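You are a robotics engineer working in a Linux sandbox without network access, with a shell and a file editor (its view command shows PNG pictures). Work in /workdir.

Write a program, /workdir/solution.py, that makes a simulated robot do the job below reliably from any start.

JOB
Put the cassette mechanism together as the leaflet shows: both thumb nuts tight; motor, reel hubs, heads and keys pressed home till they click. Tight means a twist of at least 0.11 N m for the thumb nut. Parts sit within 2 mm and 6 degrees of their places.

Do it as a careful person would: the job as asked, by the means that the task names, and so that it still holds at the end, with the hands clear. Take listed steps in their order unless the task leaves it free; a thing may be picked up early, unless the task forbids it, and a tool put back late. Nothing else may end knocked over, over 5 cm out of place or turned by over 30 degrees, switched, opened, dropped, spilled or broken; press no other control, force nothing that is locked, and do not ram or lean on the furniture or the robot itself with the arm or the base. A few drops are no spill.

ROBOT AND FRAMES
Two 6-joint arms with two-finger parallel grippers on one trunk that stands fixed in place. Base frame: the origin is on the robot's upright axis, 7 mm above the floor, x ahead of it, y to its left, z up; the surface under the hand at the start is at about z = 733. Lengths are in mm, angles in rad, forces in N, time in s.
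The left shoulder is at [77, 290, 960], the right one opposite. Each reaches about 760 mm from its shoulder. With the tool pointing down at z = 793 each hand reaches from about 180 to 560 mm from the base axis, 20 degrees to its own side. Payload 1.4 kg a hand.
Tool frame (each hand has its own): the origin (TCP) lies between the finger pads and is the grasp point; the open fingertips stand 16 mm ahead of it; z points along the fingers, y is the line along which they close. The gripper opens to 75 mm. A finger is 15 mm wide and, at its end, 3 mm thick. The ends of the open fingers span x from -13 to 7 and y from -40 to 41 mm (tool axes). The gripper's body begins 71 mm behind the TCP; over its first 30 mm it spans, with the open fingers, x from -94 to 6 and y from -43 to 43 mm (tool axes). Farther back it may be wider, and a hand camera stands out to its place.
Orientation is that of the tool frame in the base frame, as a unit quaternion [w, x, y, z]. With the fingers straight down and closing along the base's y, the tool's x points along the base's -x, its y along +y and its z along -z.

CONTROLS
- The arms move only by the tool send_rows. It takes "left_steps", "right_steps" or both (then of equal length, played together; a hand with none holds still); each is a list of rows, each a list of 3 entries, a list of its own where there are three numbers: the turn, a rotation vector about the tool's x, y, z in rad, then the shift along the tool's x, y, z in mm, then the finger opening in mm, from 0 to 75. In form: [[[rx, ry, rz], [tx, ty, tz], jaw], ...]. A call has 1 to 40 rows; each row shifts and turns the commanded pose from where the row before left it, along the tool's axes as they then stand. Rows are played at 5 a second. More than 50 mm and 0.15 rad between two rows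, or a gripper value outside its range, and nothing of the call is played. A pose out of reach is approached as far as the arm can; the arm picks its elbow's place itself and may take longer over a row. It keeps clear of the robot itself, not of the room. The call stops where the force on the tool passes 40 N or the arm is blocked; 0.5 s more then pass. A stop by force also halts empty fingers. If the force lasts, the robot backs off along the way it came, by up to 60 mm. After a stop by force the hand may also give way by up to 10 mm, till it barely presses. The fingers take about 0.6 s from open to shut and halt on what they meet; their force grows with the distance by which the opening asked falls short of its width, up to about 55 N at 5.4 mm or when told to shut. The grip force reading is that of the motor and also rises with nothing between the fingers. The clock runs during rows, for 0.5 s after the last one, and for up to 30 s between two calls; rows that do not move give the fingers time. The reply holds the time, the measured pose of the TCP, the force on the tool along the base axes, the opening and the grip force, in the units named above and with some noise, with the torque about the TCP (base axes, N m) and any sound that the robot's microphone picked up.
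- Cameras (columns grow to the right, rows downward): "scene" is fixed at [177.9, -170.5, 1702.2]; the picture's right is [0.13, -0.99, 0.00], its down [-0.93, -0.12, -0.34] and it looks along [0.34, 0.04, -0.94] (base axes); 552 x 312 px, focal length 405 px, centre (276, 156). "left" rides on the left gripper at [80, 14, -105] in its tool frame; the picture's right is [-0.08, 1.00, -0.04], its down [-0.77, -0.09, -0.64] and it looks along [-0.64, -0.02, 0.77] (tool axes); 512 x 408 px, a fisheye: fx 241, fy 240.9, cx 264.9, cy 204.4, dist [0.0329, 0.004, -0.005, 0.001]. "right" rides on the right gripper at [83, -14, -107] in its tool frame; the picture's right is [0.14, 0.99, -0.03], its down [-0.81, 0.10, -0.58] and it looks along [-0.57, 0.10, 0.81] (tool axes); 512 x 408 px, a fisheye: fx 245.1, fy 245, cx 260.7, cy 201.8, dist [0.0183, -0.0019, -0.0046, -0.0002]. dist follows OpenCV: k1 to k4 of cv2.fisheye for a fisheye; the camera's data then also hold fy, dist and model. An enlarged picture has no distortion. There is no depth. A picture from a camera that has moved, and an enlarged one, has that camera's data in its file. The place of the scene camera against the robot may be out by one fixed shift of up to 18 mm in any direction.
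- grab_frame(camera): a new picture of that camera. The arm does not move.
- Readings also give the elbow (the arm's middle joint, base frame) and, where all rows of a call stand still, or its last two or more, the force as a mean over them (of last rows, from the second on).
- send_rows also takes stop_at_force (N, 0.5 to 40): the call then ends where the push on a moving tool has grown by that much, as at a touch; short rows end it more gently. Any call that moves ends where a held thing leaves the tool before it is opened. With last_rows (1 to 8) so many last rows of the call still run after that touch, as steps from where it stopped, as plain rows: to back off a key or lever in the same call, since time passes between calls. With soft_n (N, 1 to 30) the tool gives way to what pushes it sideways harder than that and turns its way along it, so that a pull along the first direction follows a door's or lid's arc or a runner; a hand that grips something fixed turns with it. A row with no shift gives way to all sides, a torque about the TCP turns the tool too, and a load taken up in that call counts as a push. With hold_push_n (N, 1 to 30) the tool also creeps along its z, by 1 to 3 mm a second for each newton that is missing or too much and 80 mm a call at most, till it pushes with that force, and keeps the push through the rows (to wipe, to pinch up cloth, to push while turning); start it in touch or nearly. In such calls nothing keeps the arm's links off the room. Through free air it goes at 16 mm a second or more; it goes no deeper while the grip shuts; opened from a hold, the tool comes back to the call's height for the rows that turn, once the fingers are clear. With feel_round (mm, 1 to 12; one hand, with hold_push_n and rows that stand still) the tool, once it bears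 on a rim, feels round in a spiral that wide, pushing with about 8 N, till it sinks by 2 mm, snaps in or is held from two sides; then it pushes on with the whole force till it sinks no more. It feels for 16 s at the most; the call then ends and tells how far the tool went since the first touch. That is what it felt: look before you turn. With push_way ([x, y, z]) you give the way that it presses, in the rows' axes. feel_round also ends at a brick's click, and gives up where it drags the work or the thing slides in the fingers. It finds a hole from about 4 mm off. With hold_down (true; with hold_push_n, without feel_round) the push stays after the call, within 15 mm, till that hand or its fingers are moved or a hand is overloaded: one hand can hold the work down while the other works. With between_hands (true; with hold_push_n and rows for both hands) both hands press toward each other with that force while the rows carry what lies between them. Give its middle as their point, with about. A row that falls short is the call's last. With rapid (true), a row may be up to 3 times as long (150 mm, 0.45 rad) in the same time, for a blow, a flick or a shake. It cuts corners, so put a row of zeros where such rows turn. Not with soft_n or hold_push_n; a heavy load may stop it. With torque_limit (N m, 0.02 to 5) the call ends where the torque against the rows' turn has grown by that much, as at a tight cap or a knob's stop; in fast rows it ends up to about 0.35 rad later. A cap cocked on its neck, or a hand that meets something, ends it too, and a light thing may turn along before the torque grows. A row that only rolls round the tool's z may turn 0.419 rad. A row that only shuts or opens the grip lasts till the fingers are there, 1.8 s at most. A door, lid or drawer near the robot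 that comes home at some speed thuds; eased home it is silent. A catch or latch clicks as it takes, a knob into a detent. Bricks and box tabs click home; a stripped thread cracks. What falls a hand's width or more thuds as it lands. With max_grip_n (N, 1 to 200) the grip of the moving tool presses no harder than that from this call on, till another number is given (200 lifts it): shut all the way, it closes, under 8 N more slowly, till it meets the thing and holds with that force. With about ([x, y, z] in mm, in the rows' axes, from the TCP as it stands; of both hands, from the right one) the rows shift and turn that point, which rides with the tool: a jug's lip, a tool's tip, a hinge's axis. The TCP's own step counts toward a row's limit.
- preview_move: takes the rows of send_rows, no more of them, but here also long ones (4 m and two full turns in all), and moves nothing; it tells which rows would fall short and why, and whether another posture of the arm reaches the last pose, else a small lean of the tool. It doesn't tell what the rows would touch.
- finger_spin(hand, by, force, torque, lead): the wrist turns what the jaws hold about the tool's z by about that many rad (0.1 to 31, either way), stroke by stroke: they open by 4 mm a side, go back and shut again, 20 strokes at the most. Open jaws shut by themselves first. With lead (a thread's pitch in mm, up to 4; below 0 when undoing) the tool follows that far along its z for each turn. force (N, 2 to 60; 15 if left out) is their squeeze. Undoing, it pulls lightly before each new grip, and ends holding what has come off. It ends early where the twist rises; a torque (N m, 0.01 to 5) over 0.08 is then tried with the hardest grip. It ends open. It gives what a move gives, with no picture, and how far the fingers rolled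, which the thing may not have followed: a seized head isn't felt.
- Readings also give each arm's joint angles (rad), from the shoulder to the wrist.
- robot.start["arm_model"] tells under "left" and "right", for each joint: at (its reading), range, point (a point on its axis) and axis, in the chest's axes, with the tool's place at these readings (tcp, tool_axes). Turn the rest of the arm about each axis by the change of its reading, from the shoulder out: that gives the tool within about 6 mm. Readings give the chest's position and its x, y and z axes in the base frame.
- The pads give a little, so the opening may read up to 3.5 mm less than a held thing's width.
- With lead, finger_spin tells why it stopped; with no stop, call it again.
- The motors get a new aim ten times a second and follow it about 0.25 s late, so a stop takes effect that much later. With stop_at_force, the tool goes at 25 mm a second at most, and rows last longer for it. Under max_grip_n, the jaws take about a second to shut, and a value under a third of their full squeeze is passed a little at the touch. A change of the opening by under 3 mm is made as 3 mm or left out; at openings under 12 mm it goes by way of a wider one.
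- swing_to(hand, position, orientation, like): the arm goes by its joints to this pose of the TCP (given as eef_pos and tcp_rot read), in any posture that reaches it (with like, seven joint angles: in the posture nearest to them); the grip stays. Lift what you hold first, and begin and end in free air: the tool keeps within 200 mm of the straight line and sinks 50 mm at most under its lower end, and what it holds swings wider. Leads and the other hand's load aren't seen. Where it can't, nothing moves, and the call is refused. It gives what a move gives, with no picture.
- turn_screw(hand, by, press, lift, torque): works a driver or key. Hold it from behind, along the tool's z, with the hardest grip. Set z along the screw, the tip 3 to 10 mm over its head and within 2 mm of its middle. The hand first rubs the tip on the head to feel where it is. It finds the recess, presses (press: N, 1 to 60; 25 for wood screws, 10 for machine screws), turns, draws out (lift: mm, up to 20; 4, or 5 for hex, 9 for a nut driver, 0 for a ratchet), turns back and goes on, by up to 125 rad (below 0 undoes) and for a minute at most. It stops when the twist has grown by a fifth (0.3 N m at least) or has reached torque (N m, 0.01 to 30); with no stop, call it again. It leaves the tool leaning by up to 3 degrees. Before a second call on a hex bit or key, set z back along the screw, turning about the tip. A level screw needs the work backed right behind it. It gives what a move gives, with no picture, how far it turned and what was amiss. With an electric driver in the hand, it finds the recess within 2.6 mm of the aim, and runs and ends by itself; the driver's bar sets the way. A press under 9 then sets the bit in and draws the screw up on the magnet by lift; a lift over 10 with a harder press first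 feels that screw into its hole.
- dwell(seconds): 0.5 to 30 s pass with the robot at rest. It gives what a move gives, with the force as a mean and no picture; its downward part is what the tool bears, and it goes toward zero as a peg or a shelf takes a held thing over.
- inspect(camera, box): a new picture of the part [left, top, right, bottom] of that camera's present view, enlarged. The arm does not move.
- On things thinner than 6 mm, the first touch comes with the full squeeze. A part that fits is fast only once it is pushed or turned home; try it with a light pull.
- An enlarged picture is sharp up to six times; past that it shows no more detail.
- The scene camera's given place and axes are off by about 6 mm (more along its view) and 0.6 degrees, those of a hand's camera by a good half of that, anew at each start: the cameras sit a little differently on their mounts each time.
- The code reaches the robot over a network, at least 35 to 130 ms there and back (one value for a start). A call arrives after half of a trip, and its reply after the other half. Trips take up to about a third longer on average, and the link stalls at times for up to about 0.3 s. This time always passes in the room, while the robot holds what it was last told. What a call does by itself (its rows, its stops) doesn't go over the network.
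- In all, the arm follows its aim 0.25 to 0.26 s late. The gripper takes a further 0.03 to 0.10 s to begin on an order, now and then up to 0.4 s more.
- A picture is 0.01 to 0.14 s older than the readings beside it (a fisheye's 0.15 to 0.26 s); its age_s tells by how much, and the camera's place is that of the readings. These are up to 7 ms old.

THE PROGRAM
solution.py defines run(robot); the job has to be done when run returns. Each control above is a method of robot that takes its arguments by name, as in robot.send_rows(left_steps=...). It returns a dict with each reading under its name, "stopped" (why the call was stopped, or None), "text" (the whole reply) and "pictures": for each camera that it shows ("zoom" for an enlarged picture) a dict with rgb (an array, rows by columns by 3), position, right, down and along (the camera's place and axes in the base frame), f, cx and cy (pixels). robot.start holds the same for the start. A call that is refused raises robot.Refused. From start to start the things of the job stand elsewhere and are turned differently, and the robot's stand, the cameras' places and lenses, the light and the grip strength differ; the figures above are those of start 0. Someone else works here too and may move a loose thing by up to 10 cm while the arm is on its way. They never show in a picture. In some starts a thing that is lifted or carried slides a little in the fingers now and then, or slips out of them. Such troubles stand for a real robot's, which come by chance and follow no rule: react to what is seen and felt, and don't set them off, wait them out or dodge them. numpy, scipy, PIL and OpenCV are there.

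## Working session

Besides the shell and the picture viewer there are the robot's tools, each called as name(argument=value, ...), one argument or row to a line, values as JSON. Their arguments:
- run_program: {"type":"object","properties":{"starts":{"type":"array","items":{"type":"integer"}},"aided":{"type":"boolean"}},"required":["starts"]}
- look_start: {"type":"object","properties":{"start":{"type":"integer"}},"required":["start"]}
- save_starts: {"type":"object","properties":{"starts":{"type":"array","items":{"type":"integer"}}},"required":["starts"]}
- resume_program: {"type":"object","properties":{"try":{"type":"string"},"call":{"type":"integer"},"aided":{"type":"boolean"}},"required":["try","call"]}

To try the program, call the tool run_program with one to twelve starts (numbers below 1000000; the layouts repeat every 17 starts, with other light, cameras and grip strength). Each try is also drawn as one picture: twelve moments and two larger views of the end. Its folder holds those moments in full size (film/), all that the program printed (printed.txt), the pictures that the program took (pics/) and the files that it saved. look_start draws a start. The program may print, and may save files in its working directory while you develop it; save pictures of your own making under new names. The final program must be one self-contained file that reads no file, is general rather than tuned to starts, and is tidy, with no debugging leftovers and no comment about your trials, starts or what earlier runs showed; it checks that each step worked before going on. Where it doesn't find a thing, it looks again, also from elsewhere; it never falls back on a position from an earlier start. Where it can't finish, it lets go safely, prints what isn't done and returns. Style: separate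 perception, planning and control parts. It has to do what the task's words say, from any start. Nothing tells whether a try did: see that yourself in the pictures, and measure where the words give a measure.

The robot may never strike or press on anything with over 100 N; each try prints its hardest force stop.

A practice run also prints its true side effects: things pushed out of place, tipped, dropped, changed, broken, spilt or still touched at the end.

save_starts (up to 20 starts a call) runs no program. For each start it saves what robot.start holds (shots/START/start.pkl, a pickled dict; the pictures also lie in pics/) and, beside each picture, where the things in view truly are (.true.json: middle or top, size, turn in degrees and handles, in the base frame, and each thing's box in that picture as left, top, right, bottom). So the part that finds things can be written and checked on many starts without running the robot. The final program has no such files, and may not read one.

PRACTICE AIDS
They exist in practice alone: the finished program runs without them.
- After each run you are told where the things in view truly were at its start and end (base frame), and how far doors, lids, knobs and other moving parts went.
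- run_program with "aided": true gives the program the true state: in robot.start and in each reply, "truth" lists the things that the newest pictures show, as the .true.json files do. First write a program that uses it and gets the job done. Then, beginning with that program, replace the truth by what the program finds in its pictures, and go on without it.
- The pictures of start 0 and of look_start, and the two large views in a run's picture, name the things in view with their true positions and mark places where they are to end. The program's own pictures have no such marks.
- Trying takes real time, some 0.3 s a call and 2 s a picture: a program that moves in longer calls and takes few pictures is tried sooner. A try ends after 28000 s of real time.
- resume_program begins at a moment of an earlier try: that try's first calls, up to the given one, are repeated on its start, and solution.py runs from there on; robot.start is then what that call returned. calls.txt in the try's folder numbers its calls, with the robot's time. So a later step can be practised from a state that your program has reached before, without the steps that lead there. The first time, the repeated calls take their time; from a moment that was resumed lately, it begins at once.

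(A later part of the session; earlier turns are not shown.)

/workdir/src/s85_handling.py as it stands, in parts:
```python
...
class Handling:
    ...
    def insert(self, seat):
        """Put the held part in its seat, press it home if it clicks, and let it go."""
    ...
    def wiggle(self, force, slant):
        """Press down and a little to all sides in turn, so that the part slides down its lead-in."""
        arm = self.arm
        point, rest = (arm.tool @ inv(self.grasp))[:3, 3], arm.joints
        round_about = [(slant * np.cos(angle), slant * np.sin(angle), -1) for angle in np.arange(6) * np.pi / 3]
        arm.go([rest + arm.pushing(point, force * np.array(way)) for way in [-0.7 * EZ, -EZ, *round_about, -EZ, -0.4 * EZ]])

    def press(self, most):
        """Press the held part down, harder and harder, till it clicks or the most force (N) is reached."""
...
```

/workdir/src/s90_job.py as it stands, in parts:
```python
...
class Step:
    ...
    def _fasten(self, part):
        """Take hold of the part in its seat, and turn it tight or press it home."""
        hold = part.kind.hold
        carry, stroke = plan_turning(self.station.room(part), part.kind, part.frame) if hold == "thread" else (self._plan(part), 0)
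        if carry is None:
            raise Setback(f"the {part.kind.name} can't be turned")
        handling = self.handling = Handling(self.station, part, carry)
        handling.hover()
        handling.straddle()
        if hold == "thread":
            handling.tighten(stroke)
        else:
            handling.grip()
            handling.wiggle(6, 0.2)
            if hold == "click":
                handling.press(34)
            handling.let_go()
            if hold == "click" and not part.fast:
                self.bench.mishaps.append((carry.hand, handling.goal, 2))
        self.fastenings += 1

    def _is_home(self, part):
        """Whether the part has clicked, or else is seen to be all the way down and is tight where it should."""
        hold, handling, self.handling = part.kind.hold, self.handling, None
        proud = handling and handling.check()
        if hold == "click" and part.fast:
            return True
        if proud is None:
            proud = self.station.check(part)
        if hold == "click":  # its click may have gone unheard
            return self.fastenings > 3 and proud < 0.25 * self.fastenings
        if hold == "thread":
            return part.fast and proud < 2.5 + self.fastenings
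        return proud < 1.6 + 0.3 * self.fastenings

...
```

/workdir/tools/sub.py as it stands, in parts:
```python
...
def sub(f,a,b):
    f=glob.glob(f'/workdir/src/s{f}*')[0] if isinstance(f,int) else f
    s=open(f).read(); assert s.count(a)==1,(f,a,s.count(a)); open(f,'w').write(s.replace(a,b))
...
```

```bash
cd /workdir && python3 - <<'E'
import sys; sys.path.insert(0,'tools')
from sub import *
sub(90,'''            handling.wiggle(6, 0.2)
            if hold == "click":
                handling.press(34)
''','''            handling.wiggle(6, 0.2)
            handling.press(34 if hold == "click" else 10)
''')
sub(90,'1.6 + 0.3 * self.fastenings','1.6 + 0.2 * self.fastenings')
E
cat tools/sub.py; cat exp/dbg.py exp/e16.py; cat tools/fake.py; tail -60 runs/037_start84/log.txt | cut -c1-220
```

```text
import glob
def sub(f,a,b):
    f=glob.glob(f'/workdir/src/s{f}*')[0] if isinstance(f,int) else f
    s=open(f).read(); assert s.count(a)==1,(f,a,s.count(a)); open(f,'w').write(s.replace(a,b))
def between(f,a,b,new):
    """replace from a up to (not including) b; b None = end"""
    f=glob.glob(f'/workdir/src/s{f}*')[0] if isinstance(f,int) else f
    s=open(f).read(); assert s.count(a)==1,(f,a,s.count(a)); i=s.index(a); j=s.index(b,i+1) if b else len(s); open(f,'w').write(s[:i]+new+s[j:])
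import pickle, time, os, traceback, glob
np.set_printoptions(precision=2,suppress=True,linewidth=170)
LIMIT=5000; _print=print; SEATS=[]; START=int((os.getcwd().split('start')+['-1'])[1])
def print(*a,**k):
    with open('log.txt','a') as f: _print(*a,file=f)
class Spy:
    def __init__(s,robot):
        s.robot=robot; s.start=robot.start; s.Refused=robot.Refused; s.n=0; s.truth={}; s.r=robot.start; s.note(robot.start); s.verbose=False
    def note(s,r):
        for t in r.get('truth') or []:
            L=s.truth.setdefault(t['name'],[])
            L[:]=[u for u in L if np.linalg.norm(np.subtract(u['centre'],t['centre']))>6 and t['name'] in('reel gear','thumb nut','reel hub')]+[t]
        if 'truth' in r: s.fresh=r['truth']
    def __getattr__(s,name):
        def call(**k):
            if os.path.exists('/workdir/STOP') or os.path.exists('STOP') or s.r.get('time',0)>LIMIT: raise RuntimeError('stopped by me')
            s.n+=1; r=getattr(s.robot,name)(**k); s.note(r)
            if 'time' in r:
                s.r=r
                odd=[l for l in r['text'].split('\n') if not l.startswith(('left_','left joints','right_','right joints','time','chest','head','stops so far'))]
                if odd or r['stopped']: print(f'   #{s.n} REPLY',r['stopped'],odd)
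            return r
        return call
def overlay(view,items,name):
    im=view.rgb[...,::-1].copy()
    for k,(m,T) in enumerate(items):
        px=np.round(outline(view,m,T)[1]).astype(int); im[px[:,1],px[:,0]]=[(255,0,255),(255,255,0),(0,0,255)][k%3]
    os.makedirs('ov',exist_ok=True); cv2.putText(im,f'{SPY.n} {name}',(3,14),0,.5,(0,255,255),1); cv2.imwrite(f'ov/{SPY.n:04d}_{name.split()[0]}.jpg',im,[1,93])
def st(a,b): return step_between(a,b)/[DEG,DEG,DEG,1,1,1]
def say(*a): print(f"#{SPY.n} t={SPY.r.get('time',0):.0f} cpu={time.process_time():.0f}",*a,flush=True)
def state(S):
    c=S.calibration; b=S.bench
    return dict(mounts=c.given_mounts,errors=c.errors,chassis=c.chassis,scale=c.scale,leaflet=tuple(b.leaflet),frame=b.frame,
      parts=[(p.kind.name,p.frame,p.seat and tuple(p.seat),p.likeness) for p in b.parts],lens={h:k.lens for h,k in S.cameras.items()},
      arms={h:(a.command,a.play,a.opening) for h,a in S.arms.items()},at_work=S.at_work,truth=SPY.truth)
TN={'motor':'drive motor'}
def truth_off(name,mid):
    L=SPY.truth.get(TN.get(name,name+' cap'*('key' in name)),[])
    if not L: return None
    t=min(L,key=lambda t:np.linalg.norm(mid-t['centre'])); return mid-t['centre'],t['tilt']
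def keep(name,**k):
    os.makedirs('dump',exist_ok=True)
    for a,v in k.items():
        if isinstance(v,View): k[a]=dict(png=cv2.imencode('.png',v.rgb)[1],f=v.focal,cx=v.centre[0]+.5,cy=v.centre[1]+.5,frame=v.frame,width=getattr(v,'width',75),tool=getattr(v,'tool',None))
    pickle.dump(k,open(f'dump/{SPY.n:04d}_{name}.pkl','wb'))
def wrap_fn(name):
    def deco(f):
        old=globals()[name]; globals()[name]=lambda *a,**k: f(old,*a,**k)
    return deco
def wrap_m(cls,name):
    def deco(f):
        old=getattr(cls,name); setattr(cls,name,lambda *a,**k: f(old,*a,**k))
    return deco
@wrap_m(Camera,'view')
def _(old,s,*a):
    v=old(s,*a); v.width=s.arm.width; v.tool=s.arm.tool; return v
@wrap_fn('unexplained_spots')
def _(old,v,b):
    NT[0]+=1
    if NT[0]>40: raise RuntimeError('too many tiles')
    sp=old(v,b); w=copy.copy(v); w.rgb=v.rgb.copy()
    for k,p in enumerate(v.project(sp).astype(int)): cv2.circle(w.rgb,tuple(map(int,p)),14,(255,0,0),1); cv2.putText(w.rgb,str(k),(int(p[0])+12,int(p[1])-8),0,.4,(255,0,0),1)
    overlay(w,[],'tile'); keep('tile',view=v,parts=[(p.kind.name,p.frame) for p in b.parts]); say('tile',len(sp)); return sp
@wrap_fn('recognise')
def _(old,v,b,spot,kinds,*a):
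    if not kinds: return None
    p=old(v,b,spot,kinds,*a)
    if p or kinds[0].name!='deck plate':
        keep('spot',view=v,spot=spot,kinds=[k.name for k in kinds],parts=[(q.kind.name,q.frame) for q in b.parts],got=p and (p.kind.name,p.frame))
        sup=p and round(p.likeness,2)
        overlay(v,[(p.kind.model,p.frame)] if p else [],f'spot {p and p.kind.name} {sup}')
        say('  spot',spot.round(),*((p.kind.name,sup,'up',p.frame[2,:3],truth_off(p.kind.name,p.middle)) if p else ()))
    return p
def save(S,order,name='state'):
    os.makedirs('st',exist_ok=True); pickle.dump(dict(state(S),order=order,calls=SPY.n),open(f'st/{SPY.n:04d}_{name}.pkl' if name!='state' else 'state.pkl','wb'))
def load(robot):
    """resume: pick the saved state whose readings match"""
    import glob
    for f in sorted(glob.glob('/workdir/runs/*/st/*.pkl'),reverse=True):
        d=pickle.load(open(f,'rb'))
        if abs(d['time']-robot.start['time'])<.3 and all(np.abs(np.subtract(d['pos'][h],robot.start[h+'_eef_pos'])).max()<.5 for h in SIDES): break
    else:
        f=[f for f in sorted(glob.glob(f'/workdir/runs/{FROM}_start{START}/st/*.pkl')) if pickle.load(open(f,'rb'))['time']<robot.start['time']][-1]; d=pickle.load(open(f,'rb')); d['arms']=None
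    print('resumed',f); robot.start['pictures']=d['lens']; S=Station(robot); c=S.calibration
    c.given_mounts,c.errors,c.chassis,c.scale=d['mounts'],d['errors'],d['frame'],d['scale']; S.set_bench(leaflet=Fit(*d['leaflet'])); b=S.bench
    seats(d['order'],b.scale)
    for n,f,s,l in d['parts']: b.parts.append(Part(b.kinds[n],f,l)); b.parts[-1].seat=s and min((q for q in SEATS if q.kind==n),key=lambda q:np.linalg.norm(q.place-s[1])); b.parts[-1].fast=d['fast'][len(b.parts)-1] if 'fast' in d else bool(s)
    for h,a in S.arms.items(): a.command,a.play,a.opening=d['arms'][h] if d['arms'] else (a.joints,a.play,a.width)
    S.at_work=d['at_work']; SPY.n=d['calls']; SPY.truth=d['truth']
    return S,d['order']
_state=state
def state(S): 
    d=dict(_state(S),fast=[p.fast for p in S.bench.parts],time=SPY.r['time'],pos={h:SPY.r[h+'_eef_pos'] for h in SIDES})
    d['lens']={h:dict(l,rgb=np.broadcast_to(np.uint8(0),l['rgb'].shape)[...,:0]) for h,l in d['lens'].items()}; return d
for _n in ('refind_lying','refind_held'):
    @wrap_fn(_n)
    def _(old,v,k,T,*a,_n=_n):
        r=old(v,k,T,*a); overlay(v,[(k.plain,r.frame),v.screens[0][:2]],f'{_n[7:]} {k.name} {r.support:.2f}'); keep(_n,view=v,kind=k.name,guess=T,got=r.frame)
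        d=r.frame[:3,3]-T[:3,3]
        if 'lying' in _n or np.abs(st(T,r.frame)).max()>.4: say('  ',_n[7:],round(r.support,2),(d@v.tool[:3,:3]).round(1),(rotvec(r.frame@inv(T))@v.tool[:3,:3]/DEG).round())
        return r
@wrap_m(Handling,'_see_seat')
def _(old,s,close,place):
    c0=s.chassis; F=[]; f0=globals()['fit']
    def spy(*a,**k): r=f0(*a,**k); F.append((a[0],r)); return r
    globals()['fit']=spy
    try: off=old(s,close,place)
    finally:
        globals()['fit']=f0
        if F and len(F[-1][0])>1: overlay(F[-1][0][1],[(s.bench.chassis,F[-1][1].frame)],f'seat {F[-1][1].support:.2f}')
    keep('seat',view=F[-1][0][0],kind=s.part.kind.name,seat=s.chassis@place,got=s.part.frame,chassis=s.chassis,wide=F[-1][0][1]); cam=inv(s.chassis@place)@s.camera.frame; a=heading(cam[:3,3]); 
    say('   seat',round(F[-1][1].support,2),'ch',st(c0@place,s.chassis@place)[3:].round(1),'OFF',rot(-a*EZ)@off[:3,3],(rotvec(off)/DEG).round(1)); return off
@wrap_m(Arm,'descend')
def _(old,s,T,*a):
    old(s,T,*a); a[0]==15 or say('   desc',(s.tool[:3,3]-T[:3,3]).round(1),'Fz',s.force[2])
@wrap_m(Arm,'sink')
def _(old,s,*a):
    T=s.tool; old(s,*a); say('   sink',(s.tool[:3,3]-T[:3,3]).round(1),'F',s.force)
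@wrap_m(Handling,'wiggle')
def _(old,s,*a):
    T=s.arm.tool; old(s,*a); say('   wiggle',a[0],(s.arm.tool[:3,3]-T[:3,3]).round(1),'F',s.arm.force)
@wrap_m(Arm,'set_fingers')
def _(old,s,o,**k):
    T=s.tool; old(s,o,**k); say('   fingers',round(o,1),'->',s.width,(s.tool[:3,3]-T[:3,3]).round(1))
@wrap_m(Arm,'pushing')
def _(old,s,p,f,*a):
    if -f[2]%4==2 and -f[2]>10: say('   push',-f[2],'tool',s.tool[:3,3],'F',s.force)
    return old(s,p,f,*a)
@wrap_m(CarryPlanner,'plan')
def _(old,s,T,*a):
    r=old(s,T,*a); say('PLAN',s.kind.name,T[:3,3],r and (r.hand,round(r.width,1),round(r.opening,1),'cost',round(r.cost,1),'tilt',round(np.arccos(-(T@r.grasp)[2,2])/DEG*(1 if (T@r.grasp)[2,0]<0 else -1)),None if r.release is None else (r.release[:3,3].round(),round(np.arccos(-r.release[2,2])/DEG)))); return r
@wrap_m(Handling,'check')
def _(old,s):
    r=old(s); say('   CHECK proud',r and round(r,2),'fast',s.part.fast,'truth',[t['centre'] for t in getattr(SPY,'fresh',[]) if t['name'].startswith(TN.get(s.part.kind.name,s.part.kind.name))]); return r
@wrap_m(Arm,'turn_against')
def _(old,s,*a):
    T=s.tool; r=old(s,*a); say('   turn',r,round(-rotvec(s.tool@inv(T))[2]/DEG),'F',s.force,'Mz',SPY.r[s.hand+'_wrist_torque'][2],'z',round(s.tool[2,3],1)); return r
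@wrap_m(FetchPlanner,'plan')
def _(old,s,*a):
    r=old(s,*a); say('FETCH',r and (r.hand,round(r.width,1),round(r.cost,1),Rotation.from_matrix((s.part.frame@r.grasp)[:3,:3]@TOOL_DOWN).as_euler('ZXY',True).round())); return r
@wrap_m(Station,'check')
def _(old,s,p):
    r=old(s,p); say('   FARCHECK',r); return r
@wrap_m(Handling,'lift')
def _(old,s):
    say('   nearness 0 grip',SPY.r[s.arm.hand+'_finger_force']); old(s)
@wrap_m(Step,'complete')
def _(old,s):
    k=[q is s.seat for q in SEATS].index(True)
    if not glob.glob('st/*'): save(s.station,ORDER); save(s.station,ORDER,'survey')
    say('=====',k,s.seat.kind); old(s); save(s.station,ORDER,f'seat{k}')
@wrap_m(Step,'_plan')
def _(old,s,p):
    save(s.station,ORDER,'plan'); return old(s,p)
ORDER=[]
@wrap_fn('seats')
def _(old,order,scale):
    ORDER[:]=order; SEATS[:]=old(order,scale); say('order',order,scale); return list(SEATS)
def begin(robot):
    global SPY
    SPY=Spy(robot)
    if robot.start['time']>1: return load(SPY)
    S=Station(SPY); S.get_bearings(); c=S.calibration; say(c.chassis[:3,3],c.scale)
    order=S.read_leaflet(); say(order); SEATS[:]=seats(order,S.bench.scale); names=[s.kind for s in SEATS]
    S.search(names,16); say('surveyed; missing',S.missing(names))
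    for h in list(S.at_work): S.step_aside(h)
    save(S,order); save(S,order,'survey'); return S,order
@wrap_fn('find_leaflet')
def _(old,vs,b):
    r=old(vs,b); say('leaflet',round(r.support,2),round(r.count),round(r.scale,3),st(b.frame,r.frame)); keep('leaf',view=vs[-1],frame=b.frame,scale=b.scale)
    overlay(vs[-1],[(Model(leaflet_solids(),3).scaled(r.scale),r.frame)],'leaf'); return r
MAXFAIL=12; NF=[0]; NT=[0]
@wrap_m(Step,'_recover')
def _(old,s,*a):
    NF[0]+=1
    if NF[0]>MAXFAIL or s.mishaps>=7 or s.searches>2: raise RuntimeError('too many setbacks')
    old(s,*a)
@wrap_m(Step,'_carry')
def _(old,s,p):
    s.carries=getattr(s,'carries',0)+1
    if s.carries>11: raise RuntimeError('too many carries')
    old(s,p)
_run=run
def run(robot):
    global SPY
    try:
        if robot.start['time']<1:
            SPY=Spy(robot); _run(SPY)
        else:
            S,order=begin(robot)
            try:
                for s in SEATS:
                    if not any(p.seat is s and (p.fast or p.kind.hold=='loose') for p in S.bench.parts): Step(S,s).complete()
            except Setback as e: print('Stopped',e)
            S.withdraw()
    except Exception: say(traceback.format_exc())
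    say('END'); _print(*[l.strip()[:150] for l in open('log.txt') if 'trying again' in l or 'Stopped' in l or 'Error' in l or 'END' in l][-8:],sep='\n')
exec(open('/workdir/tools/load.py').read())
def restore(path):
    d=pickle.load(open(path,'rb')); c=Calibration(d['mounts']); c.errors=d['errors']; c.chassis=d['chassis']; c.scale=d['scale']
    b=Bench(d['frame'],d['scale'],Fit(*d['leaflet']))
    for n,f,s,*l in d['parts']: b.parts.append(Part(b.kinds[n],f,*(l or [1]))); b.parts[-1].seat=s and Seat(*s[:4])
    return c,b,d
def mkview(d):
    v=View(dict(rgb=cv2.imdecode(d['png'],1),f=d['f'],cx=d['cx'],cy=d['cy']),d['frame']); v.tool=d['tool']; v.width=d['width']
    v.screens=[(finger_model(d['width']),d['tool'],.8),(palm_model(d['width']),d['tool'],0)]; return v
def tname(n): return {'motor':'drive motor'}.get(n,n+' cap'*('key' in n))
def istrue(truth,name,frame,mid):
    for t in truth.get(tname(name),[]):
        if np.linalg.norm(mid-t['centre'])<13 and abs(np.arccos(np.clip(frame[2,2],-1,1))/DEG-t['tilt'])<15: return mid-t['centre']
def ground(b):
    for p in b.parts:
        if not p.seat:
            h=min(p.kind.foot(p.frame)-b.floors(p.middle,p.kind.model.radius),key=abs)
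            p.frame=shift(0,0,-h)@p.frame
_restore=restore
def restore(path):
    c,b,d=_restore(path); ground(b); return c,b,d
#894 t=1793 cpu=228    lying 0.83 [-2.6 -3.8  1.1] [ 0. -0.  0.]
#895 t=1796 cpu=228    desc [-0.5  0.4  1.8] Fz 1.4
#896 t=1800 cpu=228    desc [1.9 0.3 3.3] Fz 2.4
#897 t=1803 cpu=228    desc [1.6 0.4 2. ] Fz 1.9
#898 t=1803 cpu=228    lying 0.75 [-1.4 -3.5 -0.4] [ 0. -0.  0.]
#899 t=1804 cpu=228    fingers 0 -> 0.0 [ 3.3 -1.5  3.8]
#899 t=1804 cpu=228    nearness 0 grip 44.2
pinch roller: the pinch roller isn't in the fingers as it should be; trying again
#902 t=1808 cpu=228    fingers 11.0 -> 10.9 [ 4.  -1.2  7.4]
#907 t=1816 cpu=229   spot [691.  42. 734.] pinch roller 0.86 up [0. 0. 1.] (array([-1.7 , -0.77, -1.76]), 0)
#907 t=1816 cpu=229 PLAN pinch roller [696.31  39.25 728.84] None
#907 t=1816 cpu=232 FETCH ('left', np.float32(11.3), np.float64(9.0), array([ 31., -26., -35.]))
#910 t=1824 cpu=232    lying 0.45 [-6.2 -2.4  3. ] [-3.  5. -1.]
pinch roller: the pinch roller isn't where it was; trying again
#913 t=1828 cpu=233   spot [696.  39. 734.] pinch roller 0.87 up [-0.  0.  1.] (array([-1.84, -0.42, -1.8 ]), 0)
#913 t=1828 cpu=233 PLAN pinch roller [696.15  39.6  728.8 ] None
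#913 t=1828 cpu=236 FETCH None
pinch roller: the pinch roller can't be reached; trying again
#915 t=1833 cpu=236   spot [696.  40. 734.] pinch roller 0.87 up [0. 0. 1.] (array([-1.65, -0.01, -1.77]), 0)
#915 t=1833 cpu=237 PLAN pinch roller [696.36  40.   728.83] None
#915 t=1833 cpu=239 FETCH None
pinch roller: the pinch roller can't be reached; trying again
#917 t=1839 cpu=240   spot [696.  40. 734.] pinch roller 0.87 up [0. 0. 1.] (array([-1.34,  0.53, -1.78]), 0)
#917 t=1839 cpu=240 PLAN pinch roller [696.66  40.54 728.82] None
#917 t=1839 cpu=244 FETCH None
pinch roller: the pinch roller can't be reached; trying again
#919 t=1845 cpu=245   spot [697.  41. 734.] pinch roller 0.88 up [0. 0. 1.] (array([-1.4 ,  0.69, -1.8 ]), 0)
#919 t=1845 cpu=245 PLAN pinch roller [696.6  40.7 728.8] None
#919 t=1845 cpu=247 FETCH None
pinch roller: the pinch roller can't be reached; trying again
#921 t=1850 cpu=248   spot [697.  41. 734.] pinch roller 0.88 up [0. 0. 1.] (array([-1.26,  0.74, -1.78]), 0)
#921 t=1850 cpu=248 PLAN pinch roller [696.74  40.75 728.82] None
#921 t=1850 cpu=252 FETCH None
pinch roller: the pinch roller can't be reached; trying again
#923 t=1856 cpu=253   spot [697.  41. 734.] pinch roller 0.88 up [0. 0. 1.] (array([-1.  ,  0.53, -1.78]), 0)
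#923 t=1856 cpu=253 Traceback (most recent call last):
  File "solution.py", line 2768, in run
    SPY=Spy(robot); _run(SPY)
                    ~~~~^^^^^
  File "solution.py", line 2571, in run
    Step(station, left[0]).complete()
    ~~~~~~~~~~~~~~~~~~~~~~~~~~~~~~~^^
  File "solution.py", line 2632, in <lambda>
    old=getattr(cls,name); setattr(cls,name,lambda *a,**k: f(old,*a,**k))
                                                           ~^^^^^^^^^^^^
  File "solution.py", line 2731, in _
    say('=====',k,s.seat.kind); old(s); save(s.station,ORDER,f'seat{k}')
                                ~~~^^^
  File "solution.py", line 2460, in complete
    self._carry(self._locate())
    ~~~~~~~~~~~^^^^^^^^^^^^^^^^
  File "solution.py", line 2632, in <lambda>
    old=getattr(cls,name); setattr(cls,name,lambda *a,**k: f(old,*a,**k))
                                                           ~^^^^^^^^^^^^
  File "solution.py", line 2761, in _
    if s.carries>11: raise RuntimeError('too many carries')
                     ^^^^^^^^^^^^^^^^^^^^^^^^^^^^^^^^^^^^^^
RuntimeError: too many carries

#923 t=1856 cpu=253 END
```

```bash
cd /workdir && cat src/s40*.py src/s50*.py
```

```text
# =====================================================================================
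# PERCEPTION: fitting models to pictures
# =====================================================================================

Fit = namedtuple("Fit", "frame support count error information scale")


class View:
    """An undistorted picture, with the camera's frame (x right, y down, z along)."""

    def __init__(self, picture, frame):
        self.rgb = picture["rgb"]
        self.focal = picture["f"]
        self.centre = np.array([picture["cx"], picture["cy"]]) - 0.5
        self.size = np.array(self.rgb.shape[1::-1])
        self.frame = frame
        self.screens = []  # (model, frame, margin) of what may stand before the thing looked at
        self._slopes = {}

    @property
    def eye(self):
        return self.frame[:3, 3]

    def project(self, points):
        local = (np.asarray(points, float) - self.eye) @ self.frame[:3, :3]
        return local[..., :2] / np.maximum(local[..., 2:], 1e-3) * self.focal + self.centre

    def rays(self, pixels):
        flat = (np.asarray(pixels, float) - self.centre) / self.focal
        return np.concatenate([flat, np.ones_like(flat[..., :1])], -1) @ self.frame[:3, :3].T

    def on_level(self, pixels, height):
        rays = self.rays(pixels)
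        return self.eye + rays * (height - self.eye[2]) / np.minimum(rays[..., 2:], -1e-3)

    def farther(self, frame, distance):
        return shift(distance * unit(frame[:3, 3] - self.eye)) @ frame

    def shows(self, pixels, border=3):
        return ((pixels > border) & (pixels < self.size - 1 - border)).all(-1)

    def shows_well(self, points):
        """Which points are seen from near and from above, well inside the picture and clear of the fingers."""
        rays, pixels = points - self.eye, self.project(points)
        column, row = np.clip(pixels, 0, self.size - 1).astype(int).T
        return ((np.linalg.norm(rays, axis=1) < 400) & (unit(rays)[:, 2] < -0.5) & self.shows(pixels, 28)
                & (grown(self.covered(self.screens), 14)[row, column] == 0))

    def pixels_per_mm(self, point):
        return self.focal / max((point - self.eye) @ self.frame[:3, 2], 1.0)

    def among(self, things, point, radius):
        """The same view, screened by those solids of the things that may hide something near a point."""
        twin = copy.copy(self)
        twin.screens = list(self.screens)
        spot, reach = self.project(point), radius * self.pixels_per_mm(point)
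        for model, frame in things:
            near = [solid._replace(style="hidden") for solid, hull in zip(model.solids, self.hulls(model, frame))
                    if solid.style != "print" and cv2.pointPolygonTest(hull, tuple(spot), True) > -1.3 * reach]
            if near:
                twin.screens.append((Model(near).scaled(model.scale), frame, 0.0))
        return twin

    def hulls(self, model, frame):
        """The outlines of a model's solids in the picture."""
        pixels = np.clip(self.project(apply(frame, model.corners)), -1e5, 1e5).round().astype(np.int32)
        return [cv2.convexHull(own) for own in np.split(pixels, np.cumsum([2 * len(s.low) for s in model.solids])[:-1])]

    def covered(self, things):
        """A mask of the pixels that the things cover."""
        mask = np.zeros(self.rgb.shape[:2], np.uint8)
        for model, frame, *_ in things:
            for hull in self.hulls(model, frame):
                cv2.fillConvexPoly(mask, hull, 1)
        return mask

    def dotted(self, pixels):
        """A mask with a dot at each of these pixels."""
        mask = np.zeros(self.rgb.shape[:2], np.uint8)
        mask[tuple(pixels.round().astype(int).T[::-1])] = 1
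        return mask

    def screened(self, points):
        hidden = np.zeros(len(points), bool)
        sight = unit(points - self.eye)
        for model, frame, margin in self.screens:
            middle = apply(frame, model.middle) - self.eye
            near = ~hidden & (middle @ middle - (sight @ middle) ** 2 < (model.radius + margin) ** 2)
            if near.any():
                back = inv(frame)
                hidden[near] = model.hides(apply(back, self.eye), apply(back, points[near]), margin)
        return hidden

    def slopes(self, blur):
        """Colour gradients along x and y, with dark tones stretched, and their noise level."""
        if blur not in self._slopes:
            tones = cv2.GaussianBlur(18 * np.sqrt(self.rgb.astype(np.float32) + 12), (0, 0), blur)
            across = cv2.Sobel(tones, cv2.CV_32F, 1, 0, scale=blur / 8)
            down = cv2.Sobel(tones, cv2.CV_32F, 0, 1, scale=blur / 8)
            noise = np.median(np.linalg.norm(across[::5, ::5], axis=2))
            self._slopes[blur] = across, down, max(noise, 0.25)
        return self._slopes[blur]

    def edge_profiles(self, pixels, normals, steps, blur):
        """Strength, in noise levels, of edges that run square to the normals, at steps along them."""
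        across, down, noise = self.slopes(blur)
        at = (pixels[:, None] + normals[:, None] * steps[:, None]).astype(np.float32)
        gx, gy = (cv2.remap(g, at[..., 0], at[..., 1], cv2.INTER_LINEAR) for g in (across, down))
        nx, ny = normals.astype(np.float32).T[:, :, None, None]
        square = ((gx * nx + gy * ny) ** 2).sum(2)
        askew = ((gy * nx - gx * ny) ** 2).sum(2)
        return np.sqrt(square) * (square / (square + askew + 1e-9)) ** 2 / noise


def grown(mask, radius):
    return cv2.dilate(mask, cv2.getStructuringElement(cv2.MORPH_ELLIPSE, (2 * round(radius) + 1,) * 2))


def outline(view, model, frame, most=None):
    """Visible edge points of a model: their numbers, pixels, picture normals and lengths (px)."""
    chosen = model.visible_edges(apply(inv(frame), view.eye), most)
    points = apply(frame, model.points[chosen])
    pixels = view.project(points)
    keep = view.shows(pixels)
    keep[keep] = ~view.screened(points[keep])
    chosen, points, pixels = chosen[keep], points[keep], pixels[keep]
    run = (view.project(points + 0.01 * model.tangents[chosen] @ frame[:3, :3].T) - pixels) * 100
    return chosen, pixels, unit(run)[:, ::-1] * (1, -1), np.linalg.norm(run, axis=1) * model.lengths[chosen]


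def nearest_edges(view, pixels, normals, reach):
    """Offset along each normal to the likeliest edge within reach, and the belief in it (0..1)."""
    blur = 0.9 if reach < 7 else 1.6
    steps = np.linspace(-reach - 1, reach + 1, 2 * int(min(reach + 4, 30)) + 1)
    profile = view.edge_profiles(pixels, normals, steps, blur)
    before, here, after = profile[:, :-2], profile[:, 1:-1], profile[:, 2:]
    belief = here ** 2 / (here ** 2 + 16) * ((here >= before) & (here > after) & (here > 2))
    best = (belief * here ** 0.15 * np.exp(-1.5 * (steps[1:-1] / reach) ** 2)).argmax(1)
    pick = np.arange(len(pixels)), best
    bend = np.minimum(before[pick] - 2 * here[pick] + after[pick], -1e-6)
    return steps[best + 1] + 0.5 * (before[pick] - after[pick]) / bend * (steps[1] - steps[0]), belief[pick]


def stiffness(turns, shifts, frame=np.eye(4)):
    """Information matrix of a guessed frame that is good to so many rad and mm along the axes it is given in."""
    change = np.kron(np.eye(2), frame[:3, :3])
    return change.T / np.r_[np.broadcast_to(turns, 3), np.broadcast_to(shifts, 3)] ** 2 @ change


def edge_equations(view, model, frame, reach, most):
    """For each edge point: how a step [turn, shift, growth] moves it, its offset, belief and weight."""
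    chosen, pixels, normals, lengths = outline(view, model, frame, most)
    if len(chosen) < 3:
        return np.zeros((0, 7)), np.zeros(0), np.zeros(0), np.zeros(0)
    offsets, belief = nearest_edges(view, pixels, normals, reach)
    relative = inv(view.frame) @ frame
    own = model.points[chosen]
    local = apply(relative, own)
    pull = np.c_[normals, -(normals * local[:, :2]).sum(1) / local[:, 2]] * (view.focal / local[:, 2:])
    pull = pull @ relative[:3, :3]
    rows = np.c_[np.cross(own, pull), pull, (own * pull).sum(1)]
    return rows, np.where(belief > 0, offsets, 0), belief, np.minimum(lengths / 4, 1)


def fit(views, model, frame, prior, reaches=(8, 5, 3, 2, 2), anchor=None, most=700, resize=False):
    """Pull a model's edges onto those of the views; prior ties the pose to the anchor."""
    anchor = frame if anchor is None else anchor
    tie = np.zeros((7, 7))
    tie[:6, :6], tie[6, 6] = prior, 1e2 if resize else 1e14
    scale, result = 1.0, Fit(frame, 0.0, 0, 9.0, prior, 1.0)
    for reach in reaches:
        sized = model.scaled(scale) if resize else model
        rows, offsets, belief, size = (np.concatenate(column) for column in zip(
            *[edge_equations(view, sized, frame, reach, most) for view in views]))
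        if len(rows) < 12:
            return result._replace(support=0.0)
        back = np.r_[step_between(frame, anchor), 0]
        step = np.zeros(7)
        for width in np.array([0.8, 0.5, 0.3, 0.25]) * reach:
            weight = belief * size / (1 + ((offsets - rows @ step) / width) ** 2) ** 2 / (0.4 * reach) ** 2
            information = (rows.T * weight) @ rows + tie
            step = np.linalg.solve(information, (rows.T * weight) @ offsets + tie @ back)
        frame, scale = nudge(frame, step), scale * (1 + step[6])
        left = offsets - rows @ step
        agree = belief * size * np.exp(-0.5 * (left / 1.2) ** 2)
        result = Fit(frame, agree.sum() / size.sum(), agree.sum(),
                     np.sqrt((agree * left ** 2).sum() / (agree.sum() + 1e-9)), information[:6, :6], scale)
    return result


class EdgeMap:
    """Coarse maps of edges by direction around a point, for trying many poses quickly.
    Poses are shifted on their level, or else across the view."""

    DIRECTIONS, SIZE = 12, 192

    def __init__(self, view, point, cell, level=True):
        self.view, self.level = view, level
        self.pitch = max(1.0, cell * view.pixels_per_mm(point))
        self.corner = view.project(point) - self.pitch * self.SIZE / 2
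        across, down, noise = view.slopes(0.9 if self.pitch < 2.5 else 1.6)
        xx, xy, yy = (across * across).sum(2), (across * down).sum(2), (down * down).sum(2)
        strength = (xx + yy) / (xx + yy + 30 * noise ** 2)
        grow = np.ones((int(self.pitch * 1.5) | 1,) * 2, np.uint8)
        grid = np.c_[np.eye(2) * self.pitch, self.corner]
        maps = []
        for angle in np.arange(self.DIRECTIONS) * np.pi / self.DIRECTIONS:
            c, s = float(np.cos(angle)), float(np.sin(angle))
            share = (c * c * xx + 2 * c * s * xy + s * s * yy) / (xx + yy + 1e-6)
            coarse = cv2.warpAffine(cv2.dilate(strength * cv2.pow(share, 6), grow), grid, (self.SIZE,) * 2,
                                    flags=cv2.WARP_INVERSE_MAP | cv2.INTER_LINEAR)
            maps.append(cv2.GaussianBlur(coarse, (0, 0), 0.8))
        self.maps = np.array(maps)
        self.maps -= 0.5 * self.maps.mean(0)

    def place(self, model, frame, span):
        """The best shift of a model by up to span cells: (score, shifted frame)."""
        _, pixels, normals, lengths = outline(self.view, model, frame, 260)
        cells = np.round((pixels - self.corner) / self.pitch).astype(int) - span
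        usable = ((cells >= 0) & (cells < self.SIZE - 2 * span)).all(1)
        if usable.sum() < 15:
            return -1.0, frame
        direction = np.round(heading(normals.T) / np.pi * self.DIRECTIONS).astype(int) % self.DIRECTIONS
        windows = np.lib.stride_tricks.sliding_window_view(self.maps, (2 * span + 1,) * 2, (1, 2))
        in_sight = len(pixels) / len(model.visible_edges(apply(inv(frame), self.view.eye), 260))
        weights = (min(1, 2 * in_sight) * lengths[usable] / lengths.sum()).astype(np.float32)
        scores = np.tensordot(weights, windows[direction[usable], cells[usable, 1], cells[usable, 0]], 1)
        row, column = np.unravel_index(scores.argmax(), scores.shape)
        middle = apply(frame, model.middle)
        aim = self.view.project(middle) + self.pitch * np.array([column - span, row - span])
        ray, normal = self.view.rays(aim), EZ if self.level else middle - self.view.eye
        target = self.view.eye + ray * ((middle - self.view.eye) @ normal) / (ray @ normal)
        return scores.max(), shift(target - middle) @ frame

    def best(self, model, frames, span, count):
        placed = sorted((self.place(model, frame, span) for frame in frames), key=lambda p: -p[0])
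        return placed[:count]


# =====================================================================================
# PERCEPTION: taking pictures; finding the fingers, the board and the chassis
# =====================================================================================


def camera_frame(picture):
    left, _, right = np.linalg.svd(np.c_[picture["right"], picture["down"], picture["along"]])
    return pose(left @ right, picture["position"])


def fisheye_pixels(lens, points):
    """Where points in the camera's frame lie in its plain picture."""
    x, y, z = np.moveaxis(points, -1, 0)
    aside = np.hypot(x, y) + 1e-9
    angle = np.arctan2(aside, z)
    spread = angle * np.polyval(np.r_[lens["dist"][::-1], 1], np.minimum(angle, 1.5) ** 2) / aside
    return np.stack([lens["cx"] + lens["f"] * spread * x, lens["cy"] + lens["fy"] * spread * y], -1)


class Camera:
    """A hand's camera."""

    def __init__(self, robot, arm):
        self.robot, self.arm = robot, arm
        self.lens = robot.start["pictures"][arm.hand]

    @property
    def frame(self):
        return self.arm.tool @ self.arm.calibration.mount(self.arm.hand)

    def whole(self):
        return self.robot.grab_frame(camera=self.arm.hand)["pictures"][self.arm.hand]

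    def view(self, point, radius):
        """An enlarged view of what lies within radius of a point."""
        frame = self.frame
        local = apply(inv(frame), point)
        size = np.array(self.lens["rgb"].shape[1::-1])
        half = np.clip(self.lens["f"] * np.arctan(radius / np.linalg.norm(local)), size[0] / 12, 150)
        middle = np.clip(fisheye_pixels(self.lens, local), half + (40, 0), size - half - (40, 0))
        box = [int(edge) for edge in np.r_[middle - half, middle + half]]
        view = View(self.robot.inspect(camera=self.arm.hand, box=box)["pictures"]["zoom"], frame)
        view.screens = [(finger_model(self.arm.width), self.arm.tool, 0.8), (palm_model(self.arm.width), self.arm.tool, 0)]
        return view


def find_fingers(view, tool, opening):
    """Fit the fingers as their own camera sees them."""
    view.screens = []
    model = finger_model(opening)
    edges = EdgeMap(view, apply(tool, model.middle), 0.9, level=False)
    guesses = edges.best(model, [shift(view.frame[:3, 2] * depth) @ tool for depth in np.arange(-12, 13, 3)], 16, 3)
    return max((fit([view], model, guess, stiffness(0.006, 6), anchor=tool) for _, guess in guesses),
               key=lambda result: result.support)


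def find_board(pictures):
    """The chassis' frame, roughly, from where the green board lies in fisheye pictures."""
    cell, level = 5.0, 745.0
    steps = np.arange(-750, 750, cell)
    points = np.stack(np.broadcast_arrays(450 + steps, steps[:, None], level), -1)
    total, count = np.zeros((2,) + points.shape[:2], np.float32)
    for picture in pictures:
        local = apply(inv(camera_frame(picture)), points)
        colours = cv2.remap(picture["rgb"].astype(np.float32), fisheye_pixels(picture, local).astype(np.float32), None,
                            cv2.INTER_LINEAR)
        seen = (colours.sum(2) > 90) & (local[..., 2] > 50)
        green = np.log((colours[..., 1] + 10) / (colours[..., 0] + 10))
        total += np.clip(green - np.median(green[seen]), 0, 0.25) * seen
        count += seen
    green, found = total / np.maximum(count, 1), []
    for degrees in range(-75, 76, 2):
        warp = cv2.getRotationMatrix2D((len(steps) / 2,) * 2, degrees, 1)
        turned = cv2.warpAffine(green, warp, green.shape)
        board, around, chassis = (cv2.boxFilter(turned, -1, (int(a / cell) | 1, int(b / cell) | 1), normalize=False)
                                  for a, b in ((290, 695), (370, 775), (135, 185)))
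        _, score, _, where = cv2.minMaxLoc(2 * board - around - 2 * chassis)
        middle = points[0, 0] + np.r_[cv2.invertAffineTransform(warp) @ (*where, 1) * cell, -BOARD_TOP]
        found.append((score, pose(rot((degrees - 90) * DEG * EZ), middle) @ shift(-CHASSIS_MIDDLE)))
    return max(found, key=lambda pair: pair[0])[1]


def find_chassis(view, model, guess):
    """Fit the chassis near a guess; failing that, search widely around it."""
    reaches = (15, 10, 7, 5, 3, 2, 2)
    result = fit([view], model, guess, stiffness(0.03, 10), reaches)
    if result.support > 0.6:
        return result
    edges = EdgeMap(view, apply(guess, model.middle), 3)
    guesses = [guess @ turn(degrees * DEG * EZ, model.middle) @ shift(0, 0, rise)
               for degrees in range(-15, 16, 3) for rise in range(-30, 31, 15)]
    return max([result] + [fit([view], model, frame, stiffness(0.06, 15), reaches)
                           for _, frame in edges.best(model, guesses, 30, 4)], key=lambda result: result.support)


def refind_chassis(close, wide, model, guess):
    """Fit the chassis, a few mm from a guess, in a close and a wide view from one place.
    Edges right before the lens are left out, as they are too round there."""
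    model = model.keeping(np.linalg.norm(apply(guess, model.points) - wide.eye, axis=1) > 65)
    results = []
    for k, way in enumerate((0 * EZ, EZ, -EZ, EY, -EY, EX, -EX)):
        prior, reach, off = (stiffness(0.02, 5), 20, 4) if k % 2 else (stiffness(0.01, 3), 14, 3)
        rough = fit([wide], model, guess @ shift(off * way), prior, np.geomspace(reach, 3, 5), guess)
        results.append(fit([close, wide], model, rough.frame, prior, (5, 3, 2, 2), guess))
    return max(results, key=lambda result: result.support)


def leaflet_frame(bench, behind, aside=0.0, yaw=0.0):
    """The leaflet's frame if it stands so far behind the chassis."""
    return bench.frame @ shift(20 + aside, behind, TABLE_TOP * bench.scale) @ turn(yaw * EZ) @ turn(LEAFLET_LEAN * EX)


def find_leaflet(views, bench):
    """Fit the leaflet's place and size; it stands on the table behind the board."""
    model = Model(leaflet_solids(), 3)
    prior = stiffness((0.002, 0.002, 0.1), (20, 20, 0.5), leaflet_frame(bench, 165))
    fits = []
    for view, aside in itertools.product(views, (-90, 0, 90)):
        edges = EdgeMap(view, apply(leaflet_frame(bench, 165, aside), model.middle), 4.5)
        guesses = [leaflet_frame(bench, behind, aside, yaw * DEG) for behind in (140, 190) for yaw in range(-24, 25, 4)]
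        for size in (0.88, 0.92, 0.96, 1.0, 1.04):
            frame = edges.best(model.scaled(size), guesses, 13, 1)[0][1]
            result = fit(views, model.scaled(size), frame, prior, (10, 8, 6, 4, 3, 3), resize=True)
            fits.append(result._replace(scale=size * result.scale))
    return max(fits, key=lambda result: result.count)


def read_key_order(view, leaflet):
    """The keys from left to right by their colours in the leaflet's last drawing; None if it isn't clear."""
    model = Model(top_view_solids()).scaled(leaflet.scale)
    _, guess = EdgeMap(view, apply(leaflet.frame, model.middle), 1.2).place(model, leaflet.frame, 16)
    drawing = fit([view], model, guess, stiffness(0.03, 15), (10, 7, 5, 3, 2))
    rim = np.array([(x, y) for x in (-3.5, -2, 2, 3.5) for y in (-3, 3)])
    pixels = view.project(apply(drawing.frame, leaflet.scale * np.insert(np.array(DRAWN_KEYS)[:, None] + rim, 2, 0, 2)))
    if drawing.support < 0.4 or not view.shows(pixels).all():
        return None
    colours = np.log(np.median(cv2.remap(view.rgb, pixels.astype(np.float32), None, cv2.INTER_LINEAR), 1) + 10.0)
    redness = colours[:, 0] - colours[:, 1]
    green, *plain, red = np.argsort(redness)
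    grey, white = sorted(plain, key=lambda k: colours[k].sum())
    if min(redness[red] - redness[grey], redness[grey] - redness[green], (colours[white] - colours[grey]).mean()) < 0.1:
        return None
    return [{red: "record key", green: "play key", grey: "wind key", white: "stop key"}[k] for k in range(4)]
```

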